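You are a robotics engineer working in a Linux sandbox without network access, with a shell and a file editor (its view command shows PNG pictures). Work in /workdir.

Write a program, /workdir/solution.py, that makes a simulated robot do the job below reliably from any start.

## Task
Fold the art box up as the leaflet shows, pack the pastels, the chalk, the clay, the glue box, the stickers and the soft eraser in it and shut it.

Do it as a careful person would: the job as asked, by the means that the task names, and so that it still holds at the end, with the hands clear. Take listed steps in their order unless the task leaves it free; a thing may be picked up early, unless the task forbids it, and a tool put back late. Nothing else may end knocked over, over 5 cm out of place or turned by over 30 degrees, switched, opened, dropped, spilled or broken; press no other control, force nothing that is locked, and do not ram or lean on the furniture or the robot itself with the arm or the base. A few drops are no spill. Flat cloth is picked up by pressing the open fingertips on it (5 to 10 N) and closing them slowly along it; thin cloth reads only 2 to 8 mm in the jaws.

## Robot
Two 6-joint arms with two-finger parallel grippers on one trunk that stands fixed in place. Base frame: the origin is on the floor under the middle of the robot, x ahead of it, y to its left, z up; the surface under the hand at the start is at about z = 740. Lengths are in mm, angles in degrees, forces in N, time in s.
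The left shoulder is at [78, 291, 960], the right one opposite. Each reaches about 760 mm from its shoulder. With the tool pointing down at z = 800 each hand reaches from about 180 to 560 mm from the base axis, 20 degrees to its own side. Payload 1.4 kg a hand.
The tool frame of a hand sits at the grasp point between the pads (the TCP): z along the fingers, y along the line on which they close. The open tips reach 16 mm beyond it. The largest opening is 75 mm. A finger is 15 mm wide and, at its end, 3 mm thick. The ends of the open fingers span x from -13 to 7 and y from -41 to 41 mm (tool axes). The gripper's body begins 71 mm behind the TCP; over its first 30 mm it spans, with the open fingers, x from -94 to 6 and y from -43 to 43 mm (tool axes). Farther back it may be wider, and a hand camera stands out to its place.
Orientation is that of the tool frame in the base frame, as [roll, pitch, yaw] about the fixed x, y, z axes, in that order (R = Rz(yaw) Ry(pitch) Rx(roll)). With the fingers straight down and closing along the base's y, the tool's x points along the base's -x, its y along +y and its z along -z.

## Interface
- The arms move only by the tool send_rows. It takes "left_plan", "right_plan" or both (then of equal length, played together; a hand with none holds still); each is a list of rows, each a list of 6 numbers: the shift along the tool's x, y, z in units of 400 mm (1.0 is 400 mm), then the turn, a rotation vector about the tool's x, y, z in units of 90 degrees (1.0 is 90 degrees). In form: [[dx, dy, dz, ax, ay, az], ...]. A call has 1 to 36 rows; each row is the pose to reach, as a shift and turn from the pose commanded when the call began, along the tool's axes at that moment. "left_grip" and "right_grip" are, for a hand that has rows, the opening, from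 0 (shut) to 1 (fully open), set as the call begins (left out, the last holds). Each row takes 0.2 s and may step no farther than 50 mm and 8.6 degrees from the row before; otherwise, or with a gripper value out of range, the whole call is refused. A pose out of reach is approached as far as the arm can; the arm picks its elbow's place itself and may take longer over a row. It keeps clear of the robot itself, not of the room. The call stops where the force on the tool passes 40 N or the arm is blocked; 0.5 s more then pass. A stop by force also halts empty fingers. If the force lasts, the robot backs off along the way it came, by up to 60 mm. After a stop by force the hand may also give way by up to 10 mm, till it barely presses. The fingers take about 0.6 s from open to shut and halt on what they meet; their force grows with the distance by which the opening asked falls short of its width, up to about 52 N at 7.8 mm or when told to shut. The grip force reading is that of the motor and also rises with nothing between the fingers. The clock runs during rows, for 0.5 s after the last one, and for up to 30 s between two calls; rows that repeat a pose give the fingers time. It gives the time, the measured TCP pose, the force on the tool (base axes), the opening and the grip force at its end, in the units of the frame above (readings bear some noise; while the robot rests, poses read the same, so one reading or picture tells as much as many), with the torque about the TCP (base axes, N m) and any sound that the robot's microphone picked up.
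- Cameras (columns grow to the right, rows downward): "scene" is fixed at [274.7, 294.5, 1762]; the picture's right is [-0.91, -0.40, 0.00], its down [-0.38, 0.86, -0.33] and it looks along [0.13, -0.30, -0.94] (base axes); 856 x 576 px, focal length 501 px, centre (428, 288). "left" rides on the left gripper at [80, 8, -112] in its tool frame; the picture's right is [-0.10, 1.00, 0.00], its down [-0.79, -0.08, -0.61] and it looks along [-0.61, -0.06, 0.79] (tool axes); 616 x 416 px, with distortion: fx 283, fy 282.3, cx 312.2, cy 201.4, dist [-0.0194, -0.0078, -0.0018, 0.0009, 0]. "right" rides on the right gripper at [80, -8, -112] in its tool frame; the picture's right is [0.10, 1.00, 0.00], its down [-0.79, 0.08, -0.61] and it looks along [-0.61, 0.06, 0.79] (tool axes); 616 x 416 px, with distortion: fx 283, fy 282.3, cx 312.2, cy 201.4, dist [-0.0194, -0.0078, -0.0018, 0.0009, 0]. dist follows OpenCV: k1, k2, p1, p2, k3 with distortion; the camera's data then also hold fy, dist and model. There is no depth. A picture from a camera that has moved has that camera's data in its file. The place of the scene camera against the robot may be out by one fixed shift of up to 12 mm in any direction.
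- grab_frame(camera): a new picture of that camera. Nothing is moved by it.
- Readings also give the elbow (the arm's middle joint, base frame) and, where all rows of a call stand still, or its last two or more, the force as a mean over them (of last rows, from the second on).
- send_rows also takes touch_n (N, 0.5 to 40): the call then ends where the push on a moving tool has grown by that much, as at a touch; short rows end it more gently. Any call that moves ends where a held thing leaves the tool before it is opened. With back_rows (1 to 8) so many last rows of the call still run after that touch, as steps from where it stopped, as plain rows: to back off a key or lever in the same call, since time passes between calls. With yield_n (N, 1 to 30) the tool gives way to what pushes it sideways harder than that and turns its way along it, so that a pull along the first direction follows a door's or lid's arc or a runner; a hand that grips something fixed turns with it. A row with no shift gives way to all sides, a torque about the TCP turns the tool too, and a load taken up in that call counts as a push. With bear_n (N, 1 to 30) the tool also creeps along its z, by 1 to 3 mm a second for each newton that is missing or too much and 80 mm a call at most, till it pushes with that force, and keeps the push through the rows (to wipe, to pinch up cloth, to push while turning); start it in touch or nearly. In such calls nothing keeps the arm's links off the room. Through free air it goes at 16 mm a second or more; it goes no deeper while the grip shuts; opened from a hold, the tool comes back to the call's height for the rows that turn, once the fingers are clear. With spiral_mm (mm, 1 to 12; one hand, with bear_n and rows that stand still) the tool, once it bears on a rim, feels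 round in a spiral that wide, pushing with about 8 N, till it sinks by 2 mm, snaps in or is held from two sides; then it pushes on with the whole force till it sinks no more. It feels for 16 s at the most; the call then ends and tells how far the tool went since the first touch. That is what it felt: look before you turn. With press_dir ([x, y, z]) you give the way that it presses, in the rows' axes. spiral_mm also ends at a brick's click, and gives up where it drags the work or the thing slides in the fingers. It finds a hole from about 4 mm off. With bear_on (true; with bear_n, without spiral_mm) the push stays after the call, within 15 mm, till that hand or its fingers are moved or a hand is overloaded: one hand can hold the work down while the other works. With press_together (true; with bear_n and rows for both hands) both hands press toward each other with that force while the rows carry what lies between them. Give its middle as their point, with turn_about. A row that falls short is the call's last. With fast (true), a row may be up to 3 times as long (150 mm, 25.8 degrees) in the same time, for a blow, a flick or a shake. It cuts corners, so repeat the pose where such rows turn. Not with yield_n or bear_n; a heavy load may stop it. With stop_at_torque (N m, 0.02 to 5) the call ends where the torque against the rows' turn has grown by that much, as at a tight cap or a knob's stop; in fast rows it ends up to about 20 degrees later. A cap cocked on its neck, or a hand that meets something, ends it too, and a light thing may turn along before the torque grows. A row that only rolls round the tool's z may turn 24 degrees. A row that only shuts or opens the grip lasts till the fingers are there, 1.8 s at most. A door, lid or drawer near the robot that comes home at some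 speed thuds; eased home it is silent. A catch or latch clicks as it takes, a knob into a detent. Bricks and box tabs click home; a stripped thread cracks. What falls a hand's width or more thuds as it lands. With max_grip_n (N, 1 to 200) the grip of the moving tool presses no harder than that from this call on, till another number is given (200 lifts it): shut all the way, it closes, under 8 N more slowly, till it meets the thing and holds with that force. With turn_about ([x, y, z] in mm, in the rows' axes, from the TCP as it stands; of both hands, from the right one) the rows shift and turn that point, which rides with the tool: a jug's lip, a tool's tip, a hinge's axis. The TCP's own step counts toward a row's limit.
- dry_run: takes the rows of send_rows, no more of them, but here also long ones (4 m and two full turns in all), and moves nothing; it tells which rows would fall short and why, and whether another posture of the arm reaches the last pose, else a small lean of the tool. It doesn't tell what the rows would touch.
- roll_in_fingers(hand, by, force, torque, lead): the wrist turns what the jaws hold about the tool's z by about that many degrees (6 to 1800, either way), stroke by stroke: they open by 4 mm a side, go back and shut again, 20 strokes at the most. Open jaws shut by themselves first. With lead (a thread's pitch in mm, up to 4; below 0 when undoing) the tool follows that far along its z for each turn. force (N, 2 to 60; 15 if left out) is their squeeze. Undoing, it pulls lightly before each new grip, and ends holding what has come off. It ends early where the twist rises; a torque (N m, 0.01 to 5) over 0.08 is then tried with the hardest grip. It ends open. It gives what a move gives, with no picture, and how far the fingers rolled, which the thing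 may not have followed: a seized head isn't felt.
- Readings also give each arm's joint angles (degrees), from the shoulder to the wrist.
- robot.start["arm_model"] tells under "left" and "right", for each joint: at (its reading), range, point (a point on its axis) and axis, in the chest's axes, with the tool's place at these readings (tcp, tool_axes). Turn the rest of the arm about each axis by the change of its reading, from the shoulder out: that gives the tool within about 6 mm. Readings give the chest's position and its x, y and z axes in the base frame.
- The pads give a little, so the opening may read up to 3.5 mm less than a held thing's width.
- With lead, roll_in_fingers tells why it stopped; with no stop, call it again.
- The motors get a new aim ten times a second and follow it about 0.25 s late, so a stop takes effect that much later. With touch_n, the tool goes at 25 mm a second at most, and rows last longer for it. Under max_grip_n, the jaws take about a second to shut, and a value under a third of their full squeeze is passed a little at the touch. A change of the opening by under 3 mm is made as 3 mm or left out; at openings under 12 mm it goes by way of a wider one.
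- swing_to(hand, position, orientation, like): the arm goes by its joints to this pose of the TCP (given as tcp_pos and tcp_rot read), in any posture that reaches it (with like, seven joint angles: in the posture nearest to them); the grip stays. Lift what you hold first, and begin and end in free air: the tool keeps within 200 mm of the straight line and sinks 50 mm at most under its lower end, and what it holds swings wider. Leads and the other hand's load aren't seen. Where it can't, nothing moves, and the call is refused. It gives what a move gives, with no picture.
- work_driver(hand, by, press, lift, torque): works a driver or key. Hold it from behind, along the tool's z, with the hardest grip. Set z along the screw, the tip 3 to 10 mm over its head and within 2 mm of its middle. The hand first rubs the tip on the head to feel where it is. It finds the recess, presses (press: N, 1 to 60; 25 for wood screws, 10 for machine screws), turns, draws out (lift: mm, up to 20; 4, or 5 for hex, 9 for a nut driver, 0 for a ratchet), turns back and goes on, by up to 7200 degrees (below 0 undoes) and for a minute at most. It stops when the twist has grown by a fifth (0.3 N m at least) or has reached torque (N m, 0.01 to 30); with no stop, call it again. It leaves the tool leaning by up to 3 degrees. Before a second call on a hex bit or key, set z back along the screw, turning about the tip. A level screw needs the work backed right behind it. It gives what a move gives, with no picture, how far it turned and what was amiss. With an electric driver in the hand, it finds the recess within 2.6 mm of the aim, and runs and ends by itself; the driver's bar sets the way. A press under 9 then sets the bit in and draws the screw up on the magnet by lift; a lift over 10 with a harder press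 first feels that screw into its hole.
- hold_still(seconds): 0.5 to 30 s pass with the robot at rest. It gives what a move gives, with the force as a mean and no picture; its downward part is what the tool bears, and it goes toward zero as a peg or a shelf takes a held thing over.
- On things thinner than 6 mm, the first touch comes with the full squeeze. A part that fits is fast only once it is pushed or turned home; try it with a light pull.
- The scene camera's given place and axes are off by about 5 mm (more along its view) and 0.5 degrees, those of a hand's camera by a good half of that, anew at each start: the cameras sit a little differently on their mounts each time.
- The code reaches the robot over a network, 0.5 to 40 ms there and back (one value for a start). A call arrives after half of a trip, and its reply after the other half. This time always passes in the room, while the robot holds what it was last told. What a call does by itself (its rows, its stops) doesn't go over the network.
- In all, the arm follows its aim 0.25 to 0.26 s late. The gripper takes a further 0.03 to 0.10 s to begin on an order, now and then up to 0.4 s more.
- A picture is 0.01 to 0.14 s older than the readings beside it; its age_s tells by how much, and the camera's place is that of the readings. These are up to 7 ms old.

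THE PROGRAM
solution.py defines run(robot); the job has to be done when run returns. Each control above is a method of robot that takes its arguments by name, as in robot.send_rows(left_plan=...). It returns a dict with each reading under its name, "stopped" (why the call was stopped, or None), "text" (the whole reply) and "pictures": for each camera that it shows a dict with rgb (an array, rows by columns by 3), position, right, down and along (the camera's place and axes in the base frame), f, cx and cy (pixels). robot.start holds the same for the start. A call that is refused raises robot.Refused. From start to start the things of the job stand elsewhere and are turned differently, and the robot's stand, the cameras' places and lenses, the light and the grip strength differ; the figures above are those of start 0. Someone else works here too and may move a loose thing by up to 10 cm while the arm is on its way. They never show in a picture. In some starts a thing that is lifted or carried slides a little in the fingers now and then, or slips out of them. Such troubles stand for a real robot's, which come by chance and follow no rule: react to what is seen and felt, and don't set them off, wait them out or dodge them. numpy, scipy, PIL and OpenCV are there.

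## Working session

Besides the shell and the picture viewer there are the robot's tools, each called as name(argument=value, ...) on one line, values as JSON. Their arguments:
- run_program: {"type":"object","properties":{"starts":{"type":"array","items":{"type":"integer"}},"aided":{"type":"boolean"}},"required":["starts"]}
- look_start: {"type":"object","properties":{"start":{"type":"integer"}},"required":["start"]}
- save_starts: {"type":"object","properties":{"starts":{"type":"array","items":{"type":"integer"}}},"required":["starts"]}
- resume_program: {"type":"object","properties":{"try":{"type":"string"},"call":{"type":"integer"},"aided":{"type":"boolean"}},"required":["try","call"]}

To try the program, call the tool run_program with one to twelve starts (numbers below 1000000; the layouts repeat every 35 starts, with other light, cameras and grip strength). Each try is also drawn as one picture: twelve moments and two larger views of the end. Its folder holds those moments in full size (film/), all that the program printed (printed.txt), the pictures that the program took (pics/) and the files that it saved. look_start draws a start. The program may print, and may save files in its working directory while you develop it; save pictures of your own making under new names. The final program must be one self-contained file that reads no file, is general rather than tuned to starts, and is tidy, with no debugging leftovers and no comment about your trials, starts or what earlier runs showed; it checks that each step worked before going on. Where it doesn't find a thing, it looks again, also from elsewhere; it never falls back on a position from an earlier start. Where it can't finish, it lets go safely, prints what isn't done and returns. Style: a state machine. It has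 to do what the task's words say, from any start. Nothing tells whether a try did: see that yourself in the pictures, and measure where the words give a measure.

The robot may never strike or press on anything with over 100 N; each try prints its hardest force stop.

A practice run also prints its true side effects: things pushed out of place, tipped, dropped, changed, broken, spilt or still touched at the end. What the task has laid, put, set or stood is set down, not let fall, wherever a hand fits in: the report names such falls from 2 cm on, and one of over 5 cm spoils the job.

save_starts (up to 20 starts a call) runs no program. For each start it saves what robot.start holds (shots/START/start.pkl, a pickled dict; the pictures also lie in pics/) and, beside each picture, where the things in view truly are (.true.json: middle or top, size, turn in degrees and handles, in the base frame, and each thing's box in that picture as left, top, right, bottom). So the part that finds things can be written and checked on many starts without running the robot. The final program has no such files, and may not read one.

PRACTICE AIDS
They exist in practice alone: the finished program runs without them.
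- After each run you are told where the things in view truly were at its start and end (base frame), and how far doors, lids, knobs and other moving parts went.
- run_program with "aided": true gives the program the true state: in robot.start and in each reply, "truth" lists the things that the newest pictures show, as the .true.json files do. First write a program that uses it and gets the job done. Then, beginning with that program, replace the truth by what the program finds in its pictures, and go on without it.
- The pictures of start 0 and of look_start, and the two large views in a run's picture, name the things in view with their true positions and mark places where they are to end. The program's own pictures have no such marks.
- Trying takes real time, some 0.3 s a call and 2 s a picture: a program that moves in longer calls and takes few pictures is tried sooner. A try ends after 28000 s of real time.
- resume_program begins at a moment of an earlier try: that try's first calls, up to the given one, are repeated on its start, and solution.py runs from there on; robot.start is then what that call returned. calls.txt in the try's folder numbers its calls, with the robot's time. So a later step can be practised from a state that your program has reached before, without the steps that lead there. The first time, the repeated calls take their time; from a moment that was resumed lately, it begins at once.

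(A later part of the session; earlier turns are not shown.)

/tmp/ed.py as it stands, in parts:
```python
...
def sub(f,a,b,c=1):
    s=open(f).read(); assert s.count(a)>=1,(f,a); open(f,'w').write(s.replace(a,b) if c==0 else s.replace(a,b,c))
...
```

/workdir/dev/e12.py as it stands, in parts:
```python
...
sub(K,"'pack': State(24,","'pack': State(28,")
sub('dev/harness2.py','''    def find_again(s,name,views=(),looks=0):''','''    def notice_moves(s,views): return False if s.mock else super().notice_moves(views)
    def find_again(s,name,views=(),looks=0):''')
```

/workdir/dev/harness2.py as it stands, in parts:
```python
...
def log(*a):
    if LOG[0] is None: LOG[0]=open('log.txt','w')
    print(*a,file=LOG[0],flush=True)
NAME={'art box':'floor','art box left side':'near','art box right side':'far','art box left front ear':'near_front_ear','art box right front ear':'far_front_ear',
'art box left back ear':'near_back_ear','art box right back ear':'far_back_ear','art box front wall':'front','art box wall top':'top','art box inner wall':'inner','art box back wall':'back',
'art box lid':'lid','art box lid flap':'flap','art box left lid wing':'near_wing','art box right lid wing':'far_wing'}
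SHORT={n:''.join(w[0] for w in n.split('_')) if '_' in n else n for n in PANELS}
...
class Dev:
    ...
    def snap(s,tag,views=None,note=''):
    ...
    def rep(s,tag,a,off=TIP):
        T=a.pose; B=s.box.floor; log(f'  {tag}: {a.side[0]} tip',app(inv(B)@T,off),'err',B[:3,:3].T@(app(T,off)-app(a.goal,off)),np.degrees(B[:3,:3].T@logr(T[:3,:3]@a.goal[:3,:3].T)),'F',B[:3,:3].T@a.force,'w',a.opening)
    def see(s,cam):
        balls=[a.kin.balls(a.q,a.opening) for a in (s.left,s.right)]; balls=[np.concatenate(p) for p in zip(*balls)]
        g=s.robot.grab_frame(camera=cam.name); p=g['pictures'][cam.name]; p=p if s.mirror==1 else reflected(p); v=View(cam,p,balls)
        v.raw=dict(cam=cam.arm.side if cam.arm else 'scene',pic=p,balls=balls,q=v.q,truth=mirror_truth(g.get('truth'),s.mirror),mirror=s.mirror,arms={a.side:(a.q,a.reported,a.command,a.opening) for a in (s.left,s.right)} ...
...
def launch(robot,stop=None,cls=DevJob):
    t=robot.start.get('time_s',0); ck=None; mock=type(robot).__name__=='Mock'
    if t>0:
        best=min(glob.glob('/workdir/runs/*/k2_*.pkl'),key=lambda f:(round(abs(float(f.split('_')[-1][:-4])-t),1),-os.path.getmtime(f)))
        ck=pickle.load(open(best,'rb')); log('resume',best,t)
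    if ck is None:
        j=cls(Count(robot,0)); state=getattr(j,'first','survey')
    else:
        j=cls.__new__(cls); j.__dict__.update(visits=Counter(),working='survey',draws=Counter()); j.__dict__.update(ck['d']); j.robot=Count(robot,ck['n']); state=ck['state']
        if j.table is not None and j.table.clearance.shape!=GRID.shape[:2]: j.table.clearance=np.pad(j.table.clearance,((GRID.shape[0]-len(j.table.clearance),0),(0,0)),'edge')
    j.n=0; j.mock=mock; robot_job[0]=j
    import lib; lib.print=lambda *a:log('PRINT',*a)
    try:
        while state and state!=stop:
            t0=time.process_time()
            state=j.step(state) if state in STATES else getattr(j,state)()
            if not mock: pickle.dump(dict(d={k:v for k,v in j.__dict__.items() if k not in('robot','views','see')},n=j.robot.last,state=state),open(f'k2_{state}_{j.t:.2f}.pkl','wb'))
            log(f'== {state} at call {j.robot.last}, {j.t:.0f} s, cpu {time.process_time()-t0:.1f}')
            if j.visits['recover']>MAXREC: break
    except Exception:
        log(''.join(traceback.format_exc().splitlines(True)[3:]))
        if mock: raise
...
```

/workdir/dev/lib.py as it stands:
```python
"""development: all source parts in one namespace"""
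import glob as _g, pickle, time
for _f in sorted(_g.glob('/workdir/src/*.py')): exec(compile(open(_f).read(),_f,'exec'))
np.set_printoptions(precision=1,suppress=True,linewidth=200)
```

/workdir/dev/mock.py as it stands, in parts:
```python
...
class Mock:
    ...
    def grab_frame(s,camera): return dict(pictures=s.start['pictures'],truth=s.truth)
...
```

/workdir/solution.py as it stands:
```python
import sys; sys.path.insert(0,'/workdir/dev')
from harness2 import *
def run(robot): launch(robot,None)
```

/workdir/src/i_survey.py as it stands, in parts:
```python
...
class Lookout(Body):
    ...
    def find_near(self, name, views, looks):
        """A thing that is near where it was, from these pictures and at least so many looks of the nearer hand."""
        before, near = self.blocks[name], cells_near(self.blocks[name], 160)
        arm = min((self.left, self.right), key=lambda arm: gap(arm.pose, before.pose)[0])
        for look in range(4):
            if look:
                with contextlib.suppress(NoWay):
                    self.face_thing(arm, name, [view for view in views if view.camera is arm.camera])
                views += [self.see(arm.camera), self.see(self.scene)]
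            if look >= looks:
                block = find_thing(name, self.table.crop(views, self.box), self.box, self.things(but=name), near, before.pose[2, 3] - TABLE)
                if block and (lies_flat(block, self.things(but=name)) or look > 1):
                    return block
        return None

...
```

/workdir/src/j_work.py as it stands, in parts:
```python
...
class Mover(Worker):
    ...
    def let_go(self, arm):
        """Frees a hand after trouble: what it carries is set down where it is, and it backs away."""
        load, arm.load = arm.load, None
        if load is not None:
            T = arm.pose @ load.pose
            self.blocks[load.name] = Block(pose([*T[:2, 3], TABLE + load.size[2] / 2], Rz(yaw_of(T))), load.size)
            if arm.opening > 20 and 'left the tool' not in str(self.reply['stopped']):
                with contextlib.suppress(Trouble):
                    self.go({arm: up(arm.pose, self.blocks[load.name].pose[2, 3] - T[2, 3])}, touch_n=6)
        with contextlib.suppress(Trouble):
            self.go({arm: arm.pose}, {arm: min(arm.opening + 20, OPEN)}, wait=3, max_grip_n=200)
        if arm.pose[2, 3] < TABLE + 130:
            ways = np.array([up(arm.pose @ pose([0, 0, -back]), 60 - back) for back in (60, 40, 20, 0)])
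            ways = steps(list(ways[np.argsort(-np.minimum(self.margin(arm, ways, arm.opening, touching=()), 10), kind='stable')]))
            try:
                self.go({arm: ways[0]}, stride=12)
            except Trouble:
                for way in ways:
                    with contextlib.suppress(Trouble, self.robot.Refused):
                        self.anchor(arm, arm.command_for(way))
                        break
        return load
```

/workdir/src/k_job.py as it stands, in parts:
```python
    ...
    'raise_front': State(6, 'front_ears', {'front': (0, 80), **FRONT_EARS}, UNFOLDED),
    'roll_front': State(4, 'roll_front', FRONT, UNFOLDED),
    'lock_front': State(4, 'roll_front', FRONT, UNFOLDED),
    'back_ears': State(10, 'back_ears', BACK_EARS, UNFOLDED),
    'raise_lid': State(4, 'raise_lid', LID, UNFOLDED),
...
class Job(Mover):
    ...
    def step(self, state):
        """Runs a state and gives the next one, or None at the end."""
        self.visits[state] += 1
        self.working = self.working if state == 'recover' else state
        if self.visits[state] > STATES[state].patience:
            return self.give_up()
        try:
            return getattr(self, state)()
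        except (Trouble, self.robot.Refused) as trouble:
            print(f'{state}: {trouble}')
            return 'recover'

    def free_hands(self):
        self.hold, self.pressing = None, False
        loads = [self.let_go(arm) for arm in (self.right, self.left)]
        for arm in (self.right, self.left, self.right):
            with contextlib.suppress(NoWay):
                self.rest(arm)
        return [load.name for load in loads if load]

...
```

```bash
cd /workdir; grep -h -A3 "== lock_front" runs/08[01]_*/log.txt runs/078_*/log.txt runs/075_*/log.txt | grep -E "slid|pressed|click" | cut -c1-120 | paste - - - | sed 's/  */ /g' | cut -c1-230 | head -50; sed -n 208,228p runs/081_start2338/calls.txt | cut -c1-200; grep -n "def roll_paths" -B28 -A42 src/h_moves.py
```

```text
 >> ['heard: click, click']	 slid: r tip [ -0.6 -84.3 10. ] err [-0.6 -1.1 -7. ] [-0.2 -0.1 0.4] F [-0.4 1.3 10.1] w 9.5	 pressed: r tip [ -1.1 -84.9 52.8] err [-1.1 -1.7 -2.2] [-0.7 0. -0.1] F [-0.3 -0. 25.7] w 0.0
 >> ['heard: click, click']	 slid: r tip [ 1.4 -84.1 8.2] err [ 1.4 -0.9 -8.8] [-0.3 -0.7 0.2] F [-0.6 0.6 7.1] w 9.3	 pressed: r tip [ 0.7 -84. 53.1] err [ 0.7 -0.8 -1.9] [-0.4 -0.4 0. ] F [-0.4 -0. 26.1] w 0.0
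 >> ['heard: click, click']	 slid: r tip [ 0.5 -83.3 8.9] err [ 0.5 -0.1 -8.1] [-0.3 -0.5 -0.1] F [1.1 0.2 9. ] w 9.2	 pressed: r tip [ -0.9 -83.2 52. ] err [-0.9 -0.9 -3. ] [-0.5 -0.1 0.1] F [ 0.2 0.3 25.8] w 0.0
 >> ['heard: click, click']	 slid: r tip [ 0.4 -83.8 10.9] err [ 0.4 -0.6 -6.1] [-0.5 -0.3 0.4] F [-0.8 -0.3 9.6] w 9.5	 pressed: r tip [ -0.5 -84.1 53.7] err [-0.5 -1.4 -1.3] [-0.5 -0.1 0.2] F [-0.5 0.6 26.4] w 0.0
 slid: r tip [ 1.8 -83.7 7.6] err [ 1.8 -0.5 -9.4] [-0.4 -0.5 -0. ] F [ 0.1 -0.1 8.1] w 9.4	 >> ['heard: click, click']	 pressed: r tip [ -0.1 -85.6 54.7] err [-0.1 -2.9 -0.3] [-0.7 -0.2 -0. ] F [-0.2 1.4 26.1] w 0.0
 >> ['heard: click, click']	 slid: r tip [ 0.1 -83. 9.6] err [ 0.1 0.2 -7.4] [-0.3 -0.3 0.1] F [-0.7 -0.2 9.4] w 9.3	 pressed: r tip [ 0.2 -83.8 53.4] err [ 0.2 -1.8 -1.6] [-0.6 -0.2 0. ] F [-0.1 1.4 26.3] w 0.0
 >> ['heard: click, click']	 slid: r tip [ -0.3 -84. 15. ] err [-0.3 -0.8 -2. ] [-0.2 -0.3 0.3] F [ 0.2 -0.5 13.1] w 9.4	 pressed: r tip [ 0.2 -84.6 52.9] err [ 0.2 -1.6 -2.1] [-0.5 -0.2 0.1] F [ 0. 0.9 25.6] w 0.0
 >> ['heard: click, click']	 slid: r tip [ -0.8 -84.5 8.6] err [-0.8 -1.3 -8.4] [-0.4 -0. -0. ] F [-0.3 -0.6 9.7] w 9.5	 pressed: r tip [ -0. -84.7 51.7] err [-0. -1.3 -3.3] [-0.4 -0.3 -0. ] F [-0. -0.4 26. ] w 0.0
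 >> ['heard: click, click']	 slid: r tip [ 0.1 -84.9 6.2] err [ 0.1 -1.7 -10.8] [-0.5 -0.3 0.1] F [-0.7 0.3 5.7] w 9.4	 pressed: r tip [ 0.4 -86.1 55. ] err [ 0.4 -2.2 -0. ] [-0.4 -0.4 0.1] F [-0.9 0.2 26.9] w 0.0
 >> ['heard: click, click']	 slid: r tip [ -0.7 -83.5 17.1] err [-0.7 -0.3 0.1] [-0.2 0.1 0. ] F [-0.9 -0.2 12.9] w 9.4	 pressed: r tip [ -0.1 -83.3 54.4] err [-0.1 -0.8 -0.6] [-0.4 -0.1 0.1] F [-0.1 -0.2 26.5] w 0.0
 slid: r tip [ -1.3 -83.5 16.8] err [-1.3 -0.3 -0.2] [-0.1 0.1 -0.1] F [-1.2 0.5 12.7] w 9.4	 pressed: r tip [ 1.2 -83.1 49.9] err [ 1.2 -0.7 -5.1] [-0.3 -0.4 0. ] F [-0.1 -0.5 22.9] w 0.0	PRINT lock_front: the tabs have not click
 >> ['heard: click, click']	 slid: r tip [ 0.3 -83.7 7. ] err [ 0.3 -0.5 -10. ] [-0.1 -0.9 0.3] F [-0. 0.6 8.2] w 9.4	 pressed: r tip [ -2. -85.4 53.8] err [-2. -2.7 -1.2] [-0.6 -0.1 0.2] F [-0. 0.3 27.5] w 0.0
 slid: r tip [ 1.5 -84.6 12.2] err [ 1.5 -1.4 -4.8] [-0.2 -0.5 0.1] F [-0.7 0.6 8.4] w 9.3	 >> ['heard: click, click']	 pressed: r tip [ -1. -86. 52.4] err [-1. -2.4 -2.6] [-0.6 -0.1 -0.1] F [-0.1 -0.6 23.1] w 0.0
 >> ['heard: click, click']	 slid: r tip [ 0.6 -84.5 8.6] err [ 0.6 -1.3 -8.4] [-0.3 -0.2 0.1] F [-0.4 0.9 7.7] w 9.5	 pressed: r tip [ 0.3 -84.7 52.9] err [ 0.3 -1.2 -2.1] [-0.6 -0.4 0.1] F [-0.2 -0.7 25.6] w 0.0
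 >> ['heard: click, click']	 slid: r tip [ 0.8 -83.1 9.5] err [ 0.8 0.1 -7.5] [-0.2 -0.4 0.2] F [-0.5 1.2 8.2] w 9.2	 pressed: r tip [ 0.2 -84.4 53.2] err [ 0.2 -2.3 -1.8] [-0.7 -0.3 0.2] F [ 0.2 0.2 27.8] w 0.0
 >> ['heard: click, click']	 slid: r tip [ 0.3 -84.4 10. ] err [ 0.3 -1.2 -7. ] [-0.5 -0.4 0.2] F [1.4 0.7 7.9] w 9.4	 pressed: r tip [ 0.3 -85.1 54.7] err [ 0.3 -1.7 -0.3] [-0.5 -0.2 0.1] F [ 0.3 0.5 27.1] w 0.0
 >> ['heard: click, click']	 slid: r tip [ 0.5 -83.5 10.1] err [ 0.5 -0.3 -6.9] [-0.1 -0.4 -0.1] F [-0.7 0.5 9.9] w 9.3	 pressed: r tip [ -0.2 -85.3 53. ] err [-0.2 -2.8 -2. ] [-1. -0.1 0. ] F [-1. -0.6 25.3] w 0.0
 >> ['heard: click, click']	 slid: r tip [ 0.7 -83.6 8.7] err [ 0.7 -0.4 -8.3] [-0.2 -0.7 -0.2] F [-0.9 1. 7.5] w 9.2	 pressed: r tip [ 1.2 -83.7 52.5] err [ 1.2 -1. -2.5] [-0.3 -0.4 -0.2] F [-0.2 0.1 25.1] w 0.0
 slid: r tip [ -0.3 -81.8 14.1] err [-0.3 1.4 -2.9] [ 0.3 -0.5 0.1] F [-0.4 0.1 11.4] w 9.3	 >> ['heard: click, click']	 pressed: r tip [ 0.8 -81.4 50.9] err [ 0.8 -0.6 -4.1] [-0.3 -0.5 0. ] F [ 1.2 1.6 24.6] w 0.0
 >> ['heard: click, click']	 slid: r tip [ 0.8 -83.8 8.2] err [ 0.8 -0.6 -8.8] [-0.3 -0.5 0.2] F [0.3 0.8 9.1] w 9.4	 pressed: r tip [ -0.4 -85.2 54.9] err [-0.4 -2.4 -0.1] [-0.8 -0.2 0.1] F [-0.1 0.5 27.4] w 0.0
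 >> ['heard: click, click']	 slid: r tip [ -0.2 -83.2 14.9] err [-0.2 0. -2.1] [-0.1 -0.1 0.2] F [-0.9 0.4 11. ] w 9.2	 pressed: r tip [ -0. -83.3 53.9] err [-0. -1.2 -1.1] [-0.5 -0.2 0.1] F [ 1.1 -0. 26.2] w 0.0
 >> ['heard: click, click']	 slid: r tip [ 3.3 -84.1 5.8] err [ 3.3 -0.9 -11.2] [-0.2 -1. 0.2] F [-1.5 -0.7 9.5] w 9.6	 pressed: r tip [ 2. -84.2 54.8] err [ 2. -1.2 -0.2] [-0.5 -0.6 -0.1] F [ 0.4 0.7 27.2] w 0.0
 >> ['heard: click, click']	 slid: r tip [ 0.7 -86.1 7.9] err [ 0.7 -2.9 -9.1] [-0.7 0. 0.3] F [-0.4 0.5 6.4] w 9.3	 pressed: r tip [ 1.5 -85.7 51.8] err [ 1.5 -0.6 -3.2] [-0.3 -0.2 0. ] F [ 0.5 0.7 25.7] w 0.0
 >> ['heard: click, click']	 slid: r tip [ -0.2 -85. 7. ] err [ -0.2 -1.8 -10. ] [-0.6 -0.2 0.2] F [ 0.6 -0.9 6.2] w 9.4	 pressed: r tip [ -0.1 -85.6 54.6] err [-0.1 -1.7 -0.4] [-0.5 0. 0.1] F [ 0.7 -0.1 27.3] w 0.0
 >> ['heard: click, click']	 slid: r tip [ 1. -85.2 7.5] err [ 1. -2. -9.5] [-0.7 -0.4 0.4] F [-0. 0. 8.] w 9.5	 pressed: r tip [ 0.1 -85.3 53.8] err [ 0.1 -1.1 -1.2] [-0.6 -0.2 0.1] F [ 0.2 0.4 26. ] w 0.0
 slid: r tip [ 0.5 -83.2 14.8] err [ 0.5 -0. -2.2] [-0.2 -0.6 -0.2] F [-0.1 0.3 11.8] w 9.2	 >> ['heard: click, click']	 pressed: r tip [ -0.9 -84.2 51.6] err [-0.9 -2. -3.4] [-0.6 -0.3 0. ] F [-0.3 0.3 26.4] w 0.0
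 >> ['heard: click, click']	 slid: r tip [ 0.3 -82.2 9.5] err [ 0.3 1. -7.5] [ 0. -0.4 0.1] F [-0.8 1.3 8.1] w 9.4	 pressed: r tip [ 1.1 -81.7 52.7] err [ 1.1 -0.4 -2.3] [-0.4 -0.3 0.1] F [-0.5 -0.8 25.4] w 0.0
 slid: r tip [ -1.3 -82.9 8.1] err [-1.3 0.3 -8.9] [-0.3 0. -0.2] F [-0.7 0.3 8.7] w 9.4	 >> ['heard: click, click']	 pressed: r tip [ -1.5 -84.3 52.3] err [-1.5 -2.4 -2.7] [-0.7 0.2 0.1] F [ 0.1 1.1 26. ] w 0.0
 >> ['heard: click, click']	 slid: r tip [ 0.5 -84. 9.9] err [ 0.5 -0.8 -7.1] [-0.4 -0.3 0.2] F [-1.2 0.5 8.9] w 9.4	 pressed: r tip [ 0.9 -83.9 53.2] err [ 0.9 -0.8 -1.8] [-0.3 -0.2 0.1] F [-1. -0.2 25.6] w 0.0
 >> ['heard: click, click']	 slid: r tip [ -0.5 -84. 15. ] err [-0.5 -0.8 -2. ] [-0.5 0.1 -0.1] F [-0.3 0.3 11. ] w 9.2	 pressed: r tip [ 0.8 -83.3 50.7] err [ 0.8 -0.3 -4.3] [-0.4 -0.3 -0.1] F [ 1. 1.2 23.6] w 0.0
 slid: r tip [ -0.7 -83.4 8. ] err [-0.7 -0.2 -9. ] [ 0.1 -0.5 0.2] F [0.7 0.7 7.6] w 9.2	 >> ['heard: click, click']	 pressed: r tip [ -0.7 -83.6 52.8] err [-0.7 -1.2 -2.2] [-0.4 -0.1 0.2] F [ 0.1 0.8 25.2] w 0.0
 slid: r tip [ 0.3 -84.8 6.7] err [ 0.3 -1.6 -10.3] [-0.7 -0.4 0.1] F [-0.4 0.4 8.8] w 9.3	 >> ['heard: click, click']	 pressed: r tip [ -0.1 -85.4 53.6] err [-0.1 -1.6 -1.4] [-0.6 -0.1 -0. ] F [-1.3 0.3 25.7] w 0.0
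 slid: r tip [ 1.4 -83.9 11. ] err [ 1.4 -0.7 -6. ] [-0. -0.4 0.1] F [ 0.7 0.6 10. ] w 9.2	 >> ['heard: click, click']	 pressed: r tip [ 0.8 -84.7 53.3] err [ 0.8 -1.8 -1.7] [-0.6 -0.2 0. ] F [ 0.3 -1.2 26.2] w 0.0
 >> ['heard: click, click']	 slid: r tip [ -0.2 -83.2 13.6] err [-0.2 -0. -3.4] [-0.3 -0.4 0. ] F [ 0.1 -0.1 12.2] w 9.4	 pressed: r tip [ 0.2 -83.8 53.5] err [ 0.2 -1.5 -1.5] [-0.6 -0.3 0.1] F [-1.3 0.2 26.7] w 0.0
 >> ['heard: click, click']	 slid: r tip [ -0.7 -83.6 12.2] err [-0.7 -0.4 -4.8] [-0.1 -0.2 0.3] F [-0.8 0. 10.4] w 9.4	 pressed: r tip [ -0.2 -83.1 52.8] err [-0.2 -0.4 -2.2] [-0.4 -0.2 0.1] F [-0.4 -0.7 25.3] w 0.0
208 406.8 s send_rows
209 409.3 s send_rows
210 412.3 s send_rows
211 412.3 s grab_frame
212 412.4 s grab_frame
213 412.4 s grab_frame
214 416.0 s send_rows
215 416.9 s send_rows
216 423.5 s send_rows
217 424.4 s send_rows
218 425.4 s send_rows
219 426.6 s send_rows
220 429.6 s send_rows
221 431.3 s send_rows
222 433.4 s send_rows
223 434.9 s send_rows
224 436.2 s send_rows
225 439.0 s send_rows
226 440.5 s send_rows
227 441.8 s send_rows
228 443.5 s send_rows
104-        return (box.but(**{side: angle})[side] @ pinch(0, 0, -28 * out, -out))[:3, :3]
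105-
106-    finger = opening / 2 * np.sign(turned(90)[0, 1] * out)
107-
108-    def by_edge(angle, turn, height, clear=0, force=0):
109-        R, edge = turned(turn), app(box.but(**{side: angle})[side], [52.8, -20 * out, 0])
110-        point = (-3, finger, TIP[2] + (edge[2] + CARD / 2 - height) / R[2, 2])
111-        return Step(tip_at(edge + [clear * out, 0, 0], R, point), (-force * sin(turn) * out, 0, force * cos(turn)), point)
112-
113-    def by_face(angle, force=0, u=42, n=-CARD / 2):
114-        face, point = box.but(**{side: angle})[side], (5, finger, TIP[2])
115-        return Step(tip_at(app(face, [u, -15 * out, n]), turned(90), point), face[:3, 2] * force, point)
116-
117-    if start < 40:
118-        begin = by_edge(start, 80, 6, 10)
119-        way = [Step(up(begin.pose, 70)), begin, by_edge(start, 80, 5, 0, 2), by_edge(35, 80, 10, 0, 6),
120-               by_edge(50, 80, 17, 0, 8), by_edge(70, 85, 24, 0, 7), by_edge(88, 90, 32, 0, 6), by_face(100, 6, 34),
121-               by_face(112, 6, 34), by_face(95, 2, 34), by_edge(75, 90, 34), by_edge(58, 90, 34, 6)]
122-        start = 58
123-    else:
124-        begin = by_edge(start, 90, 34, 12)
125-        way = [Step(up(begin.pose, 45)), begin]
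126-    way += [by_edge(min(start, 80), 90, 36), by_edge(80, 90, 42, 0, 1.5)]
127-    way += [by_face(*stage) for stage in ((92, 2.5), (105, 4), (120, 5.5), (135, 6.5), (145, 11), (155, 17), (165, 21))]
128-    back = [by_face(*stage) for stage in ((150, 8), (135, 3), (120, 2), (105, 1), (92, 0))]
129-    return way, back + [by_face(84, n=-5), Step(up(by_face(84, n=-8).pose, 45))]
130-
131-
132:def roll_paths(box):
133-    """The inner finger rolls the inner wall over the ears; each path comes with the opening of the jaws."""
134-    box = placed(box)
135-
136-    def at(front, roll, lean, opening, force=0, u=40, shift=(0, 0, 0)):
137-        wall, point = box.but(front=front, top=roll / 2, inner=roll / 2)['inner'], (-3, opening / 2 + 1.5, TIP[2])
138-        return Step(tip_at(app(wall, [u, 0, -3]) + shift, Rx(lean) @ FRONT_GRIP, point), wall[:3, 2] * force, point)
139-
140-    leans = {0: 30, 15: 30, 30: 28, 45: 26, 60: 22, 75: 18, 90: 14, 105: 8}
141-    start, rolled = box.angles['front'], np.clip(box.angles['top'] + box.angles['inner'], 0, 100)
142-    first = rolled, np.interp(rolled, list(leans), list(leans.values())), 60
143-    way = [at(start, *first, shift=shift) for shift in ((0, -32, 40 + rolled / 4), (0, -30 + rolled / 8, -4 + rolled / 4), (0, 0, 0))]
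144-    way += [at(front, *first, force) for front, force in ((60, 1.5), (75, 2), (90, 3)) if front > start]
145-    way += [at(90, roll, lean, 60, 7) for roll, lean in leans.items() if roll > rolled]
146-    return [(way, 60)] + [([at(90, roll, lean, w, 7)], w) for roll, lean, w in ((120, 0, 56), (135, -8, 50), (150, -14, 42))]
147-
148-
149-def clamp_step(depth, lean=0, force=0, y=-83.2):
150-    """The jaws that deep over the doubled front wall, leaning about its top."""
151-    point = (0, 0, TIP[2] - depth)
152-    return Step(tip_at([0, y, 53], Rx(lean) @ FRONT_GRIP, point), (0, 0, -force), point)
153-
154-
155-FOLD_OPENING, FOLD_ENTRY = 44, 45
156-FLAP_GRIPS = [pinch(32, v, slant, camera) for v, slant in ((-50, -40), (0, -20), (0, 0), (0, 20), (50, 40)) for camera in (1, -1)]
157-
158-
159-def course(box, farthest, rest, floor=None):
160-    """The states of the box on its way to the farthest angles, and on to those at which it is let go."""
161-    def toward(first, angles, part):
162-        return first.but(**{name: first.angles[name] * (1 - part) + angle * part for name, angle in angles.items()})
163-
164-    states = [toward(box, farthest, part) for part in np.linspace(0, 1, 13)]
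165-    if floor is not None:
166-        states = [state.but(blend(box.floor, floor, min(k / 6, 1))) for k, state in enumerate(states)]
167-    return states + [toward(states[-1], rest, part) for part in np.linspace(0, 1, 6)[1:]]
168-
169-
170-def let_go_at(farthest):
171-    """Where to let go of a crease: a little before the angle to which it springs back."""
172-    return farthest / 2 + 16
173-
174-
```

```bash
cd /workdir; python3 -c "
import cv2,numpy as np
cv2.imwrite('/tmp/a.png',np.vstack([cv2.imread(f'runs/081_start2338/snap_{k}.png') for k in (11,13,15)]))"
```

```text
(no output)
```

View /tmp/a.png

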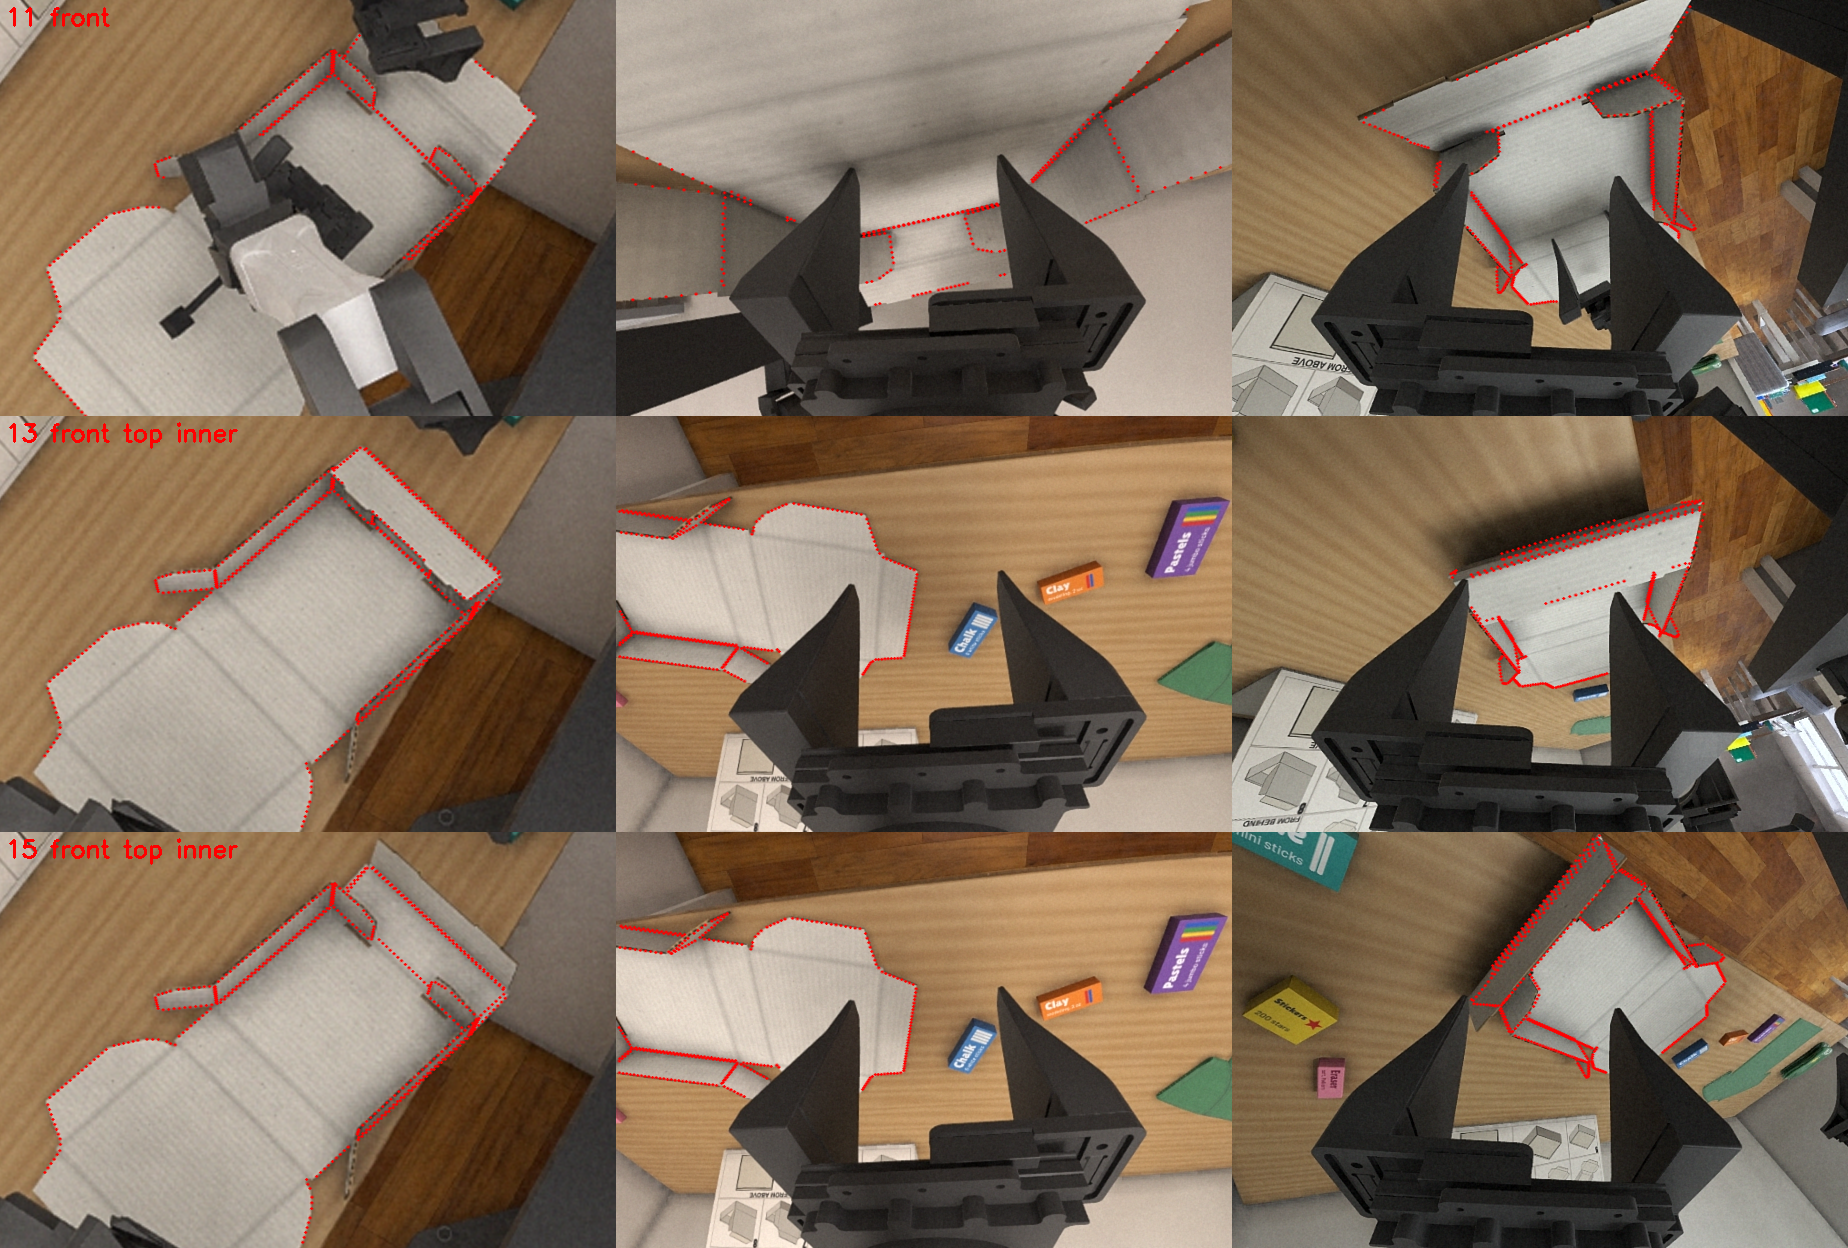

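```bash
cd /workdir; cat dev/x.py | head -50; cat dev/usex.sh; cat dev/mk2.py; cat src/c_box.py | sed -n 1,60p; sed -n 1,257p src/f_body.py | grep -n "def go" -A62
```

```text
from harness2 import *
class X(DevJob):
    def where(s,name):
        for c in (s.scene,s.right.camera):
            for t in s.see(c).raw['truth']:
                if t['name']==name: return t
    def plan_work(s):
        name,a='glue box',s.right
        s.rest(s.left); s.rest(a); s.grip(a,0); home=s.blocks[name].pose[:3,3].copy(); t=s.where(name); off=home-t['centre']
        for st in [(60,20,0),(60,-20,0),(60,50,0),(60,90,0),(50,0,0),(50,20,0),(50,50,0),(41,0,0),(41,50,0),(41,90,0),(32,0,0),(60,-50,0),(60,-90,0),(50,-90,0),(18,0,0)]:
            b=s.blocks[name]; toward=unit((a.kin.base-b.pose[:3,3])*[1,1,0])
            way=toward*(14 if (b.pose[:3,3]-home)@toward<35 else -14)
            P=[pokes(a,up(b.pose,b.size[2]/2)[:3,3]-way/2+np.linspace(0,1,4)[:,None]*way,*st[:2],turn) for turn in (0,25,-25,45,-45)]
            M=[min(s.drag_margin(a,p,9).min(),s.thing_margin(a,p,0,name).min(),6) for p in P]; m=max(M); poses=P[int(np.argmax(M))]
            if m<1: log('stance',st,'unreachable',round(m)); continue
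            s.drag({a:drag_path(poses,9)}); u=s.where(name)
            log('stance',st,'xz',poses[0][2,0].round(2),'yz',poses[0][2,1].round(2),'moved',round(np.subtract(u['centre'],t['centre'])@unit(way)),'way',round(way@toward))
            t=u; s.blocks[name]=Block(pose(off+t['centre'],Rz(t['yaw'])),b.size)
        return None
def run(robot): launch(robot,None,X)
printf "import sys; sys.path.insert(0,'/workdir/dev')\nfrom x import run\n" > /workdir/solution.py
cd /workdir/dev && python3 -c "import x"
"""mk2.py stop [from] [run]: offline reach check from a checkpoint, then write the dev stub"""
import sys,os,glob,pickle,traceback
from harness2 import *
import shots
class Mock:
    Refused=Exception
    def __init__(s): s.start={}; s.t=0; s.w={}
    def swing_to(s,**k): return dict(stopped=None,text='',time_s=s.t)
    def hold_still(s,seconds): s.t+=seconds; return dict(stopped=None,text="",time_s=s.t)
    def send_rows(s,**k):
        r=dict(stopped=None,text='heard: click')
        for n in ('left','right'):
            if n+'_grip' in k: s.w[n]=max(k[n+'_grip']*75,2 if k.get('max_grip_n')!=GRIP_FORCE else 0)
        s.t+=.2*len(k.get('left_plan') or k['right_plan'])+.5; r['time_s']=s.t; return r
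class MockJob(DevJob):
    def check_lid(s): return None
    def note(s,r):
        if 'left_tcp_pos' in r: return super().note(r)
        for a in (s.left,s.right): a.q=a.kin.inverse(a.goal)[0]; a.reported=a.plain.forward(a.q); a.opening=s.robot.r.w.get(a.name,a.opening)
        s.t=r['time_s']; s.heard+='click'; return r
    def plan_move(s,*a):
        r=super().plan_move(*a); s.width=r and r[1].width; return r
    def grip(s,arm,o,*a,**k):
        super().grip(arm,o,*a,**k)
        if k.get('max_grip_n')==GRIP_FORCE: arm.opening=s.robot.r.w[arm.name]=s.width
        elif o==0 and k: arm.opening=s.robot.r.w[arm.name]=9
def brief(f='log.txt'): return ''.join(l for l in open(f) if not l.startswith('  ') or any(k in l for k in ('CLOSE','route')))
if __name__=='__main__':
    stop=sys.argv[1] if len(sys.argv)>1 and sys.argv[1]!='-' else None
    open('/workdir/solution.py','w').write(f"import sys; sys.path.insert(0,'/workdir/dev')\nfrom harness2 import *\ndef run(robot): launch(robot,{stop!r})\n")
    if len(sys.argv)>2:
        m=Mock(); os.makedirs('/tmp/mock',exist_ok=True); os.chdir('/tmp/mock')
        f=max(glob.glob(f'/workdir/runs/{sys.argv[3] if len(sys.argv)>3 else "*"}/k2_{sys.argv[2]}_*.pkl'),key=os.path.getmtime); ck=pickle.load(open(f,'rb')); os.utime(f)
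        print('resume',f.split('/')[3],'call',ck['n']); m.start['time_s']=m.t=ck['d']['t']
        try: launch(m,stop,MockJob); print(brief(),'mock ok')
        except Exception: print(open('log.txt').read()[-1500:])


# ---------------------------------------------------------------- the box

TABLE, CARD = 740.0, 2.8
Panel = namedtuple('Panel', 'parent hinge heading outline')


def strip(length, width, end_width=None):
    end_width = end_width or width
    return np.array([(0, -width / 2), (length, -end_width / 2), (length, end_width / 2), (0, width / 2)])


def flipped(outline):
    return outline[::-1] * [1, -1]


EAR = np.array([(0, -23.2), (59.9, -23.2), (59.9, 14.5), (39.9, 24.5), (0, 24.5)])
WING = np.array([(0, -75.5), (12.9, -71.8), (27.9, -56.4), (44.6, -26.8), (44.6, 57.8), (0, 75.3)])

# The box's frame lies in the middle of its floor, x across the box and y toward the lid. A panel's frame lies in
# the middle of its crease, u away from the crease, v along it and n toward the inside. Hinge and heading place the
# crease on the parent. The near side is the one toward the robot.
PANELS = {
    'floor': Panel(None, (0, 0), 0, rectangle(203, 173.2)),
    'far': Panel('floor', (101.5, 0), 0, strip(52.8, 166.4)),
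    'near': Panel('floor', (-101.5, 0), 180, strip(52.8, 166.4)),
    'far_front_ear': Panel('far', (26.4, -83.2), -90, EAR),
    'far_back_ear': Panel('far', (26.4, 83.2), 90, flipped(EAR)),
    'near_front_ear': Panel('near', (26.4, 83.2), 90, flipped(EAR)),
    'near_back_ear': Panel('near', (26.4, -83.2), -90, EAR),
    'front': Panel('floor', (0, -86.6), -90, strip(53.1, 203)),
    'top': Panel('front', (53.1, 0), 0, strip(6.8, 198)),
    'inner': Panel('top', (6.8, 0), 0, strip(50.1, 197.2, 191.4)),
    'back': Panel('floor', (0, 86.6), 90, strip(53.1, 203)),
    'lid': Panel('back', (53.1, 0), 0, strip(163.1, 194.2)),
    'flap': Panel('lid', (163.1, 0), 0, strip(45, 184.4, 160.6)),
    'far_wing': Panel('lid', (81.5, -97.1), -90, WING),
    'near_wing': Panel('lid', (81.5, 97.1), 90, flipped(WING)),
}


class Box:
    """Where the box's floor is and how far each crease is folded."""

    def __init__(self, floor, angles=()):
        self.floor = floor
        self.angles = {**dict.fromkeys(list(PANELS)[1:], 0.0), **dict(angles)}
        self.frames = {'floor': floor}

    def but(self, floor=None, **angles):
        return Box(self.floor if floor is None else floor, {**self.angles, **angles})

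    def __getitem__(self, name):
        """The pose of a panel."""
        if name not in self.frames:
            panel = PANELS[name]
            self.frames[name] = self[panel.parent] @ pose([*panel.hinge, 0], Rz(panel.heading) @ Ry(-self.angles[name]))
        return self.frames[name]

212:    def go(self, paths, openings=(), **options):
213-        """Moves one arm or both along straight lines through their steps."""
214-        paths = {arm: steps(path) for arm, path in paths.items()}
215-        commands = {arm: [arm.command_for(step) for step in path] for arm, path in paths.items()}
216-        for arm, path in paths.items():
217-            arm.goal = path[-1].pose
218-        self.play(commands, dict(openings), **options)
219-
220-    def grip(self, arm, opening, wait=3, **options):
221-        self.play({arm: [arm.command]}, {arm: opening}, wait=wait, **options)
222-
223-    def play(self, commands, openings, stride=25, turn=8, wait=0, **options):
224-        """Sends the commanded poses as rows; wait rows more repeat the last."""
225-        rows = {arm: [arm.command] for arm in commands}
226-        for k in range(max(map(len, commands.values()))):
227-            legs = {arm: (rows[arm][-1], path[min(k, len(path) - 1)]) for arm, path in commands.items()}
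228-            count = max(1, math.ceil(max((gap(*leg) / [stride, turn]).max() for leg in legs.values())))
229-            for arm, leg in legs.items():
230-                rows[arm] += [blend(*leg, (i + 1) / count) for i in range(count)]
231-        rows = {arm: path[1:] + path[-1:] * wait for arm, path in rows.items()}
232-        while any(rows.values()):
233-            call, done = dict(options), 36
234-            for arm, path in rows.items():
235-                shifts = [arm.reflect(inv(arm.command) @ row) for row in path[:done]]
236-                call[arm.name + '_plan'] = [np.r_[T[:3, 3] / 400, logr(T[:3, :3]) / (np.pi / 2)].tolist() for T in shifts]
237-                if arm in openings:
238-                    call[arm.name + '_grip'] = float(np.clip(openings[arm] / OPEN, 0, 1))
239-                arm.holding = openings.get(arm, 0) == 0 and (arm.holding or openings.get(arm) == 0) and arm.opening > 0.7
240-            reply = self.note(self.robot.send_rows(**call))
241-            stop = reply['stopped'] or ''
242-            short = re.search(r'out of reach.*\(row (\d+):.*short by ([\d.]+) mm and ([\d.]+)', reply['text'])
243-            for arm, path in rows.items():
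244-                if stop:
245-                    arm.command = arm.reported
246-                elif short:
247-                    before, row = ([arm.command] + path)[:int(short[1]) + 1][-2:]
248-                    arm.command = blend(row, before, min((np.float32(short.groups()[1:]) / (gap(before, row) + 1)).max(), 1))
249-                else:
250-                    arm.command = path[:done][-1]
251-                arm.adrift |= bool(stop or short)
252-            if 'left the tool' in stop and not any(arm.holding and arm.name in stop for arm in rows):
253-                done = int(re.search(r'row (\d+)', stop + ' row 1')[1])  # the fingers only lost touch with something
254-                return self.play({arm: path[min(done, len(path) - 1):] for arm, path in rows.items()}, openings, stride, turn, **options)
255-            if stop or short:
256-                raise Trouble(f'an arm was {stop}') if stop else NoWay('a move fell short')
257-            rows = {arm: path[done:] for arm, path in rows.items()}
```

```bash
cd /workdir/dev; cat > e15.py <<'E'
from ed import *
sub(I,"""        for look in range(4):
            if look:
""","""        for look in range(not views, 4):
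            if look:
""")
sub(K,"""        except (Trouble, self.robot.Refused) as trouble:
            print(f'{state}: {trouble}')
""","""        except Exception as trouble:
            self.log(self.trace(trouble))
            print(f'{state}: {trouble}')
""")
sub('dev/harness2.py',"""    def note(s,r):
        super().note(r); s.t=r['time_s']
""","""    def trace(s,e):
        if isinstance(e,(Trouble,s.robot.Refused)) and not (s.mock and type(e) not in (Trouble,NoWay,Lost)): return ''
        if s.mock: raise e
        return 'PRINT CRASH '+traceback.format_exc()
    def note(s,r):
        super().note(r); s.t=r['time_s']
""")
E
cat ed.py; grep -n "find_again(" ../src/*.py
```

```text
import re,os
os.chdir('/workdir')
def sub(f,a,b,c=1):
    s=open(f).read(); assert s.count(a)>=1,(f,a); open(f,'w').write(s.replace(a,b) if c==0 else s.replace(a,b,c))
def between(f,a,b,new):
    s=open(f).read(); i=s.index(a); k=s.index(b,i) if b else len(s); open(f,'w').write(s[:i]+new+s[k:])
A,B,C,D,ET,EW,F,H,I,W,K=['src/'+n+'.py' for n in 'a_math b_arm c_box d_view e_track e_where f_body h_moves i_survey j_work k_job'.split()]
../src/i_survey.py:209:    def find_again(self, name, views=(), looks=0):
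../src/j_work.py:397:        self.find_again(name, views)
../src/j_work.py:407:                self.find_again(key, looks=1)
../src/j_work.py:414:            self.find_again(name, self.hover(arm, poses[-1], OPEN))
../src/j_work.py:482:        self.find_again(name, looks=1)
../src/k_job.py:93:            self.find_again(name, looks=2)
../src/k_job.py:438:                self.find_again(name)
```

```bash
cd /workdir/dev; cat > e15.py <<'E'
from ed import *
sub(I,"            if look >= looks:\n","            if views and look >= looks:\n")
sub(K,"        except (Trouble, self.robot.Refused) as trouble:\n            print(f'{state}","        except Exception as trouble:\n            print(f'{state}")
sub(K,"""        with contextlib.suppress(Trouble, self.robot.Refused):
            self.free_hands()
        print(f'Not done""","""        with contextlib.suppress(Exception):
            self.free_hands()
        print(f'Not done""")
sub('dev/harness2.py',"    import lib; lib.print=lambda *a:log('PRINT',*a)\n","""    def shout(*a):
        import sys
        e=sys.exc_info()[1]; log('PRINT',*a)
        if e is not None and not isinstance(e,Trouble) and type(e).__name__!='Refused':
            if mock: raise e
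            log('PRINT CRASH',traceback.format_exc())
    import lib; lib.print=shout
""")
E
python3 e15.py
cat > x.py <<'E'
from harness2 import *
class X(DevJob):
    def tell(s,tag):
        V=[s.see(c) for c in (s.scene,s.left.camera,s.right.camera)]
        T={NAME[t['name']]:t for v in V for t in v.raw['truth'] if t['name'] in NAME}
        log('  T',tag,{SHORT[k]:round(T[k]['now'],1) for k in ('front','top','inner','near','far','near_front_ear','far_front_ear') if k in T},T['floor']['centre'] if 'floor' in T else '')
        s.rep('    ',s.right); s.snap(tag,V)
    def follow(s,arm,*a,**k):
        super().follow(arm,*a,**k)
        if arm is s.right and s.working in('lock_front','roll_front'): s.tell(s.working)
def run(robot): launch(robot,'back_ears',X)
import harness2; harness2.MAXREC=1
E
sh usex.sh; cat ../solution.py
```

```text
import sys; sys.path.insert(0,'/workdir/dev')
from x import run
```

resume_program(try="081_start2338", call=219, aided=true)

```text
start 2338: the program ran to its end; ended at 442 s after 28 calls; force stops 0; side effects: art box is still touched; picture: runs/082_start2338/film.png
truly, at the start (base frame, mm): art box middle [542.0, -69.0, 741.0], turned 32.0 degrees; pastels middle [424.0, 344.0, 748.0], turned -80.0 degrees; art box inside top [541.0, -68.0, 743.0], turned 32.0 degrees; chalk middle [527.0, 341.0, 750.0], turned 152.0 degrees; clay middle [458.0, 469.0, 749.0], turned 108.0 degrees; glue box middle [368.0, -396.0, 750.0], turned 78.0 degrees; stickers middle [523.0, -392.0, 750.0], turned 49.0 degrees; soft eraser middle [474.0, -297.0, 748.0], turned 11.0 degrees; art box left side middle [433.0, -136.0, 741.0], turned to 0.0 degrees (shut 90.0, open 0.0); art box left front ear middle [492.0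, -232.0, 741.0], turned to -0.0 degrees (shut 90.0, open 0.0); art box left back ear middle [374.0, -41.0, 741.0], turned to 0.0 degrees (shut 90.0, open 0.0); art box front wall middle [602.0, -165.0, 741.0], turned to -0.0 degrees (shut 90.0, open 0.0); art box left lid wing middle [324.0, 60.0, 741.0], turned to 0.0 degrees (shut 90.0, open 0.0); art box back wall middle [483.0, 27.0, 741.0], turned to -0.0 degrees (shut 90.0, open 0.0); art box wall top middle [617.0, -191.0, 741.0], turned to -0.0 degrees (shut 90.0, open 0.0); art box inner wall middle [633.0, -216.0, 741.0], turned to -0.0 degrees (shut 90.0, open 0.0)
truly, at the end (base frame, mm): art box middle [410.0, -83.0, 741.0], turned -15.0 degrees; pastels middle [410.0, 596.0, 748.0], turned -180.0 degrees; art box inside top [411.0, -82.0, 743.0], turned -15.0 degrees; chalk middle [527.0, 341.0, 750.0], turned 152.0 degrees; clay middle [458.0, 469.0, 749.0], turned 108.0 degrees; glue box middle [368.0, -396.0, 750.0], turned 78.0 degrees; stickers middle [523.0, -392.0, 750.0], turned 49.0 degrees; soft eraser middle [626.0, -359.0, 748.0], turned 1.0 degrees; art box back wall middle [440.0, 26.0, 742.0], turned to 0.2 degrees (shut 90.0, open 0.0); art box wall top middle [388.0, -164.0, 795.0], turned to 80.6 degrees (shut 90.0, open 0.0); art box inner wall middle [389.0, -160.0, 770.0], turned to 98.5 degrees (shut 90.0, open 0.0); art box front wall middle [387.0, -167.0, 768.0], turned to 89.5 degrees (shut 90.0, open 0.0); art box left back ear middle [323.0, 51.0, 768.0], turned to -37.9 degrees (shut 90.0, open 0.0); art box right back ear middle [553.0, -12.0, 768.0], turned to -37.9 degrees (shut 90.0, open 0.0); art box left side middle [312.0, -57.0, 768.0], turned to 89.8 degrees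 (shut 90.0, open 0.0); art box right side middle [508.0, -110.0, 768.0], turned to 89.9 degrees (shut 90.0, open 0.0)
truly, parts that move: art box left side turns from 90 (shut) to 0 (open) degrees: 0 at the start, -0.1 to 160.6 on the way, 89.8 at the end; art box left front ear turns from 90 (shut) to 0 (open) degrees: -0 at the start, -76.1 to 145.2 on the way, 90 at the end; art box left back ear turns from 90 (shut) to 0 (open) degrees: 0 at the start, -76.1 to 0 on the way, -37.9 at the end; art box front wall turns from 90 (shut) to 0 (open) degrees: -0 at the start, -0 to 90.5 on the way, 89.5 at the end; art box left lid wing turns from 90 (shut) to 0 (open) degrees: 0 at the start, 0 to 0.1 on the way, 0.1 at the end; art box back wall turns from 90 (shut) to 0 (open) degrees: -0 at the start, -0.1 to 3 on the way, 0.2 at the end; art box wall top turns from 90 (shut) to 0 (open) degrees: -0 at the start, -0 to 91.8 on the way, 80.6 at the end; art box inner wall turns from 90 (shut) to 0 (open) degrees: -0 at the start, -0 to 120.9 on the way, 98.5 at the end
```

```bash
cd /workdir; cut -c1-200 runs/082_start2338/log.txt | grep -v SNAP
```

```text
resume /workdir/runs/081_start2338/k2_lock_front_426.60.pkl 426.6
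  T lock_front {'front': 90.5, 'top': 58.6, 'inner': 120.9, 'near': 89.9, 'far': 89.9, 'nfe': 90.0, 'ffe': 90.0} [410.0, -83.0, 742.0]
      : r tip [ -2.3 -81.   24.1] err [-2.3  2.5 -0. ] [ 1.   1.  -0.4] F [ 0.6 -1.3  3.5] w 9.0
  T lock_front {'front': 90.5, 'top': 60.8, 'inner': 118.8, 'near': 89.9, 'far': 89.9} [410.0, -83.0, 741.0]
      : r tip [ -1.4 -82.8  22.4] err [-1.4  0.4 -1.6] [-0.4  0.3 -0.1] F [ 1.4  0.4 -1.1] w 9.0
  T lock_front {'front': 89.9, 'top': 73.1, 'inner': 107.1, 'near': 89.8, 'far': 89.9} [410.0, -83.0, 741.0]
      : r tip [ -1.4 -83.3  16.3] err [-1.4 -0.1 -0.7] [-0.2  0.   0. ] F [ 0.2  0.8 12.2] w 9.4
  slid: r tip [ -1.4 -83.3  16.3] err [-1.4 -0.1 -0.7] [-0.2  0.   0. ] F [ 0.2  0.8 12.2] w 9.4
  T lock_front {'front': 89.8, 'top': 72.6, 'inner': 106.3, 'near': 89.8, 'far': 89.9} [410.0, -83.0, 741.0]
      : r tip [ -1.7 -83.3  63.1] err [-1.7 -1.  -1.9] [-0.1  0.4  0.1] F [-0.5  0.3 -0.4] w 16.4
  T lock_front {'front': 89.8, 'top': 72.6, 'inner': 106.3, 'near': 89.8, 'far': 89.9} [410.0, -83.0, 741.0]
      : r tip [ -0.1 -82.9  62.7] err [-0.1 -0.6 -0.3] [ 0.2  0.2 -0.1] F [ 0.4 -0.1  0.4] w 0.0
   >> ['heard: click, click']
  T lock_front {'front': 89.6, 'top': 80.6, 'inner': 98.5, 'near': 89.8, 'far': 89.9} [410.0, -83.0, 741.0]
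      : r tip [  0.2 -83.7  51.1] err [ 0.2 -1.4 -3.9] [-0.4 -0.2  0. ] F [-0.3 -0.7 23.3] w 0.0
  pressed: r tip [  0.2 -83.7  51.1] err [ 0.2 -1.4 -3.9] [-0.4 -0.2  0. ] F [-0.3 -0.7 23.3] w 0.0
  T lock_front {'front': 89.5, 'top': 80.6, 'inner': 98.5, 'near': 89.8, 'far': 89.9} [410.0, -83.0, 741.0]
      : r tip [ -0.3 -83.2 100.8] err [-0.3 -0.9 -2.2] [-0.3  0.2  0.1] F [-0.4  0.6 -0. ] w 0.0
== back_ears at call 244, 441 s, cpu 1.0
```

```bash
cd /workdir/dev; cat > x.py <<'E'
from harness2 import *
def run(robot):
    ims=[]
    for c in ('scene','left','right'):
        g=robot.grab_frame(camera=c); ims.append(cv2.resize(np.ascontiguousarray(g['pictures'][c]['rgb'][:,:,::-1]),(616,416)))
        log({NAME[t['name']]:t.get('now',t['centre']) for t in g['truth'] if t['name'] in NAME})
    cv2.imwrite('a.png',np.hstack(ims))
E
sh usex.sh
```

```text
(no output)
```

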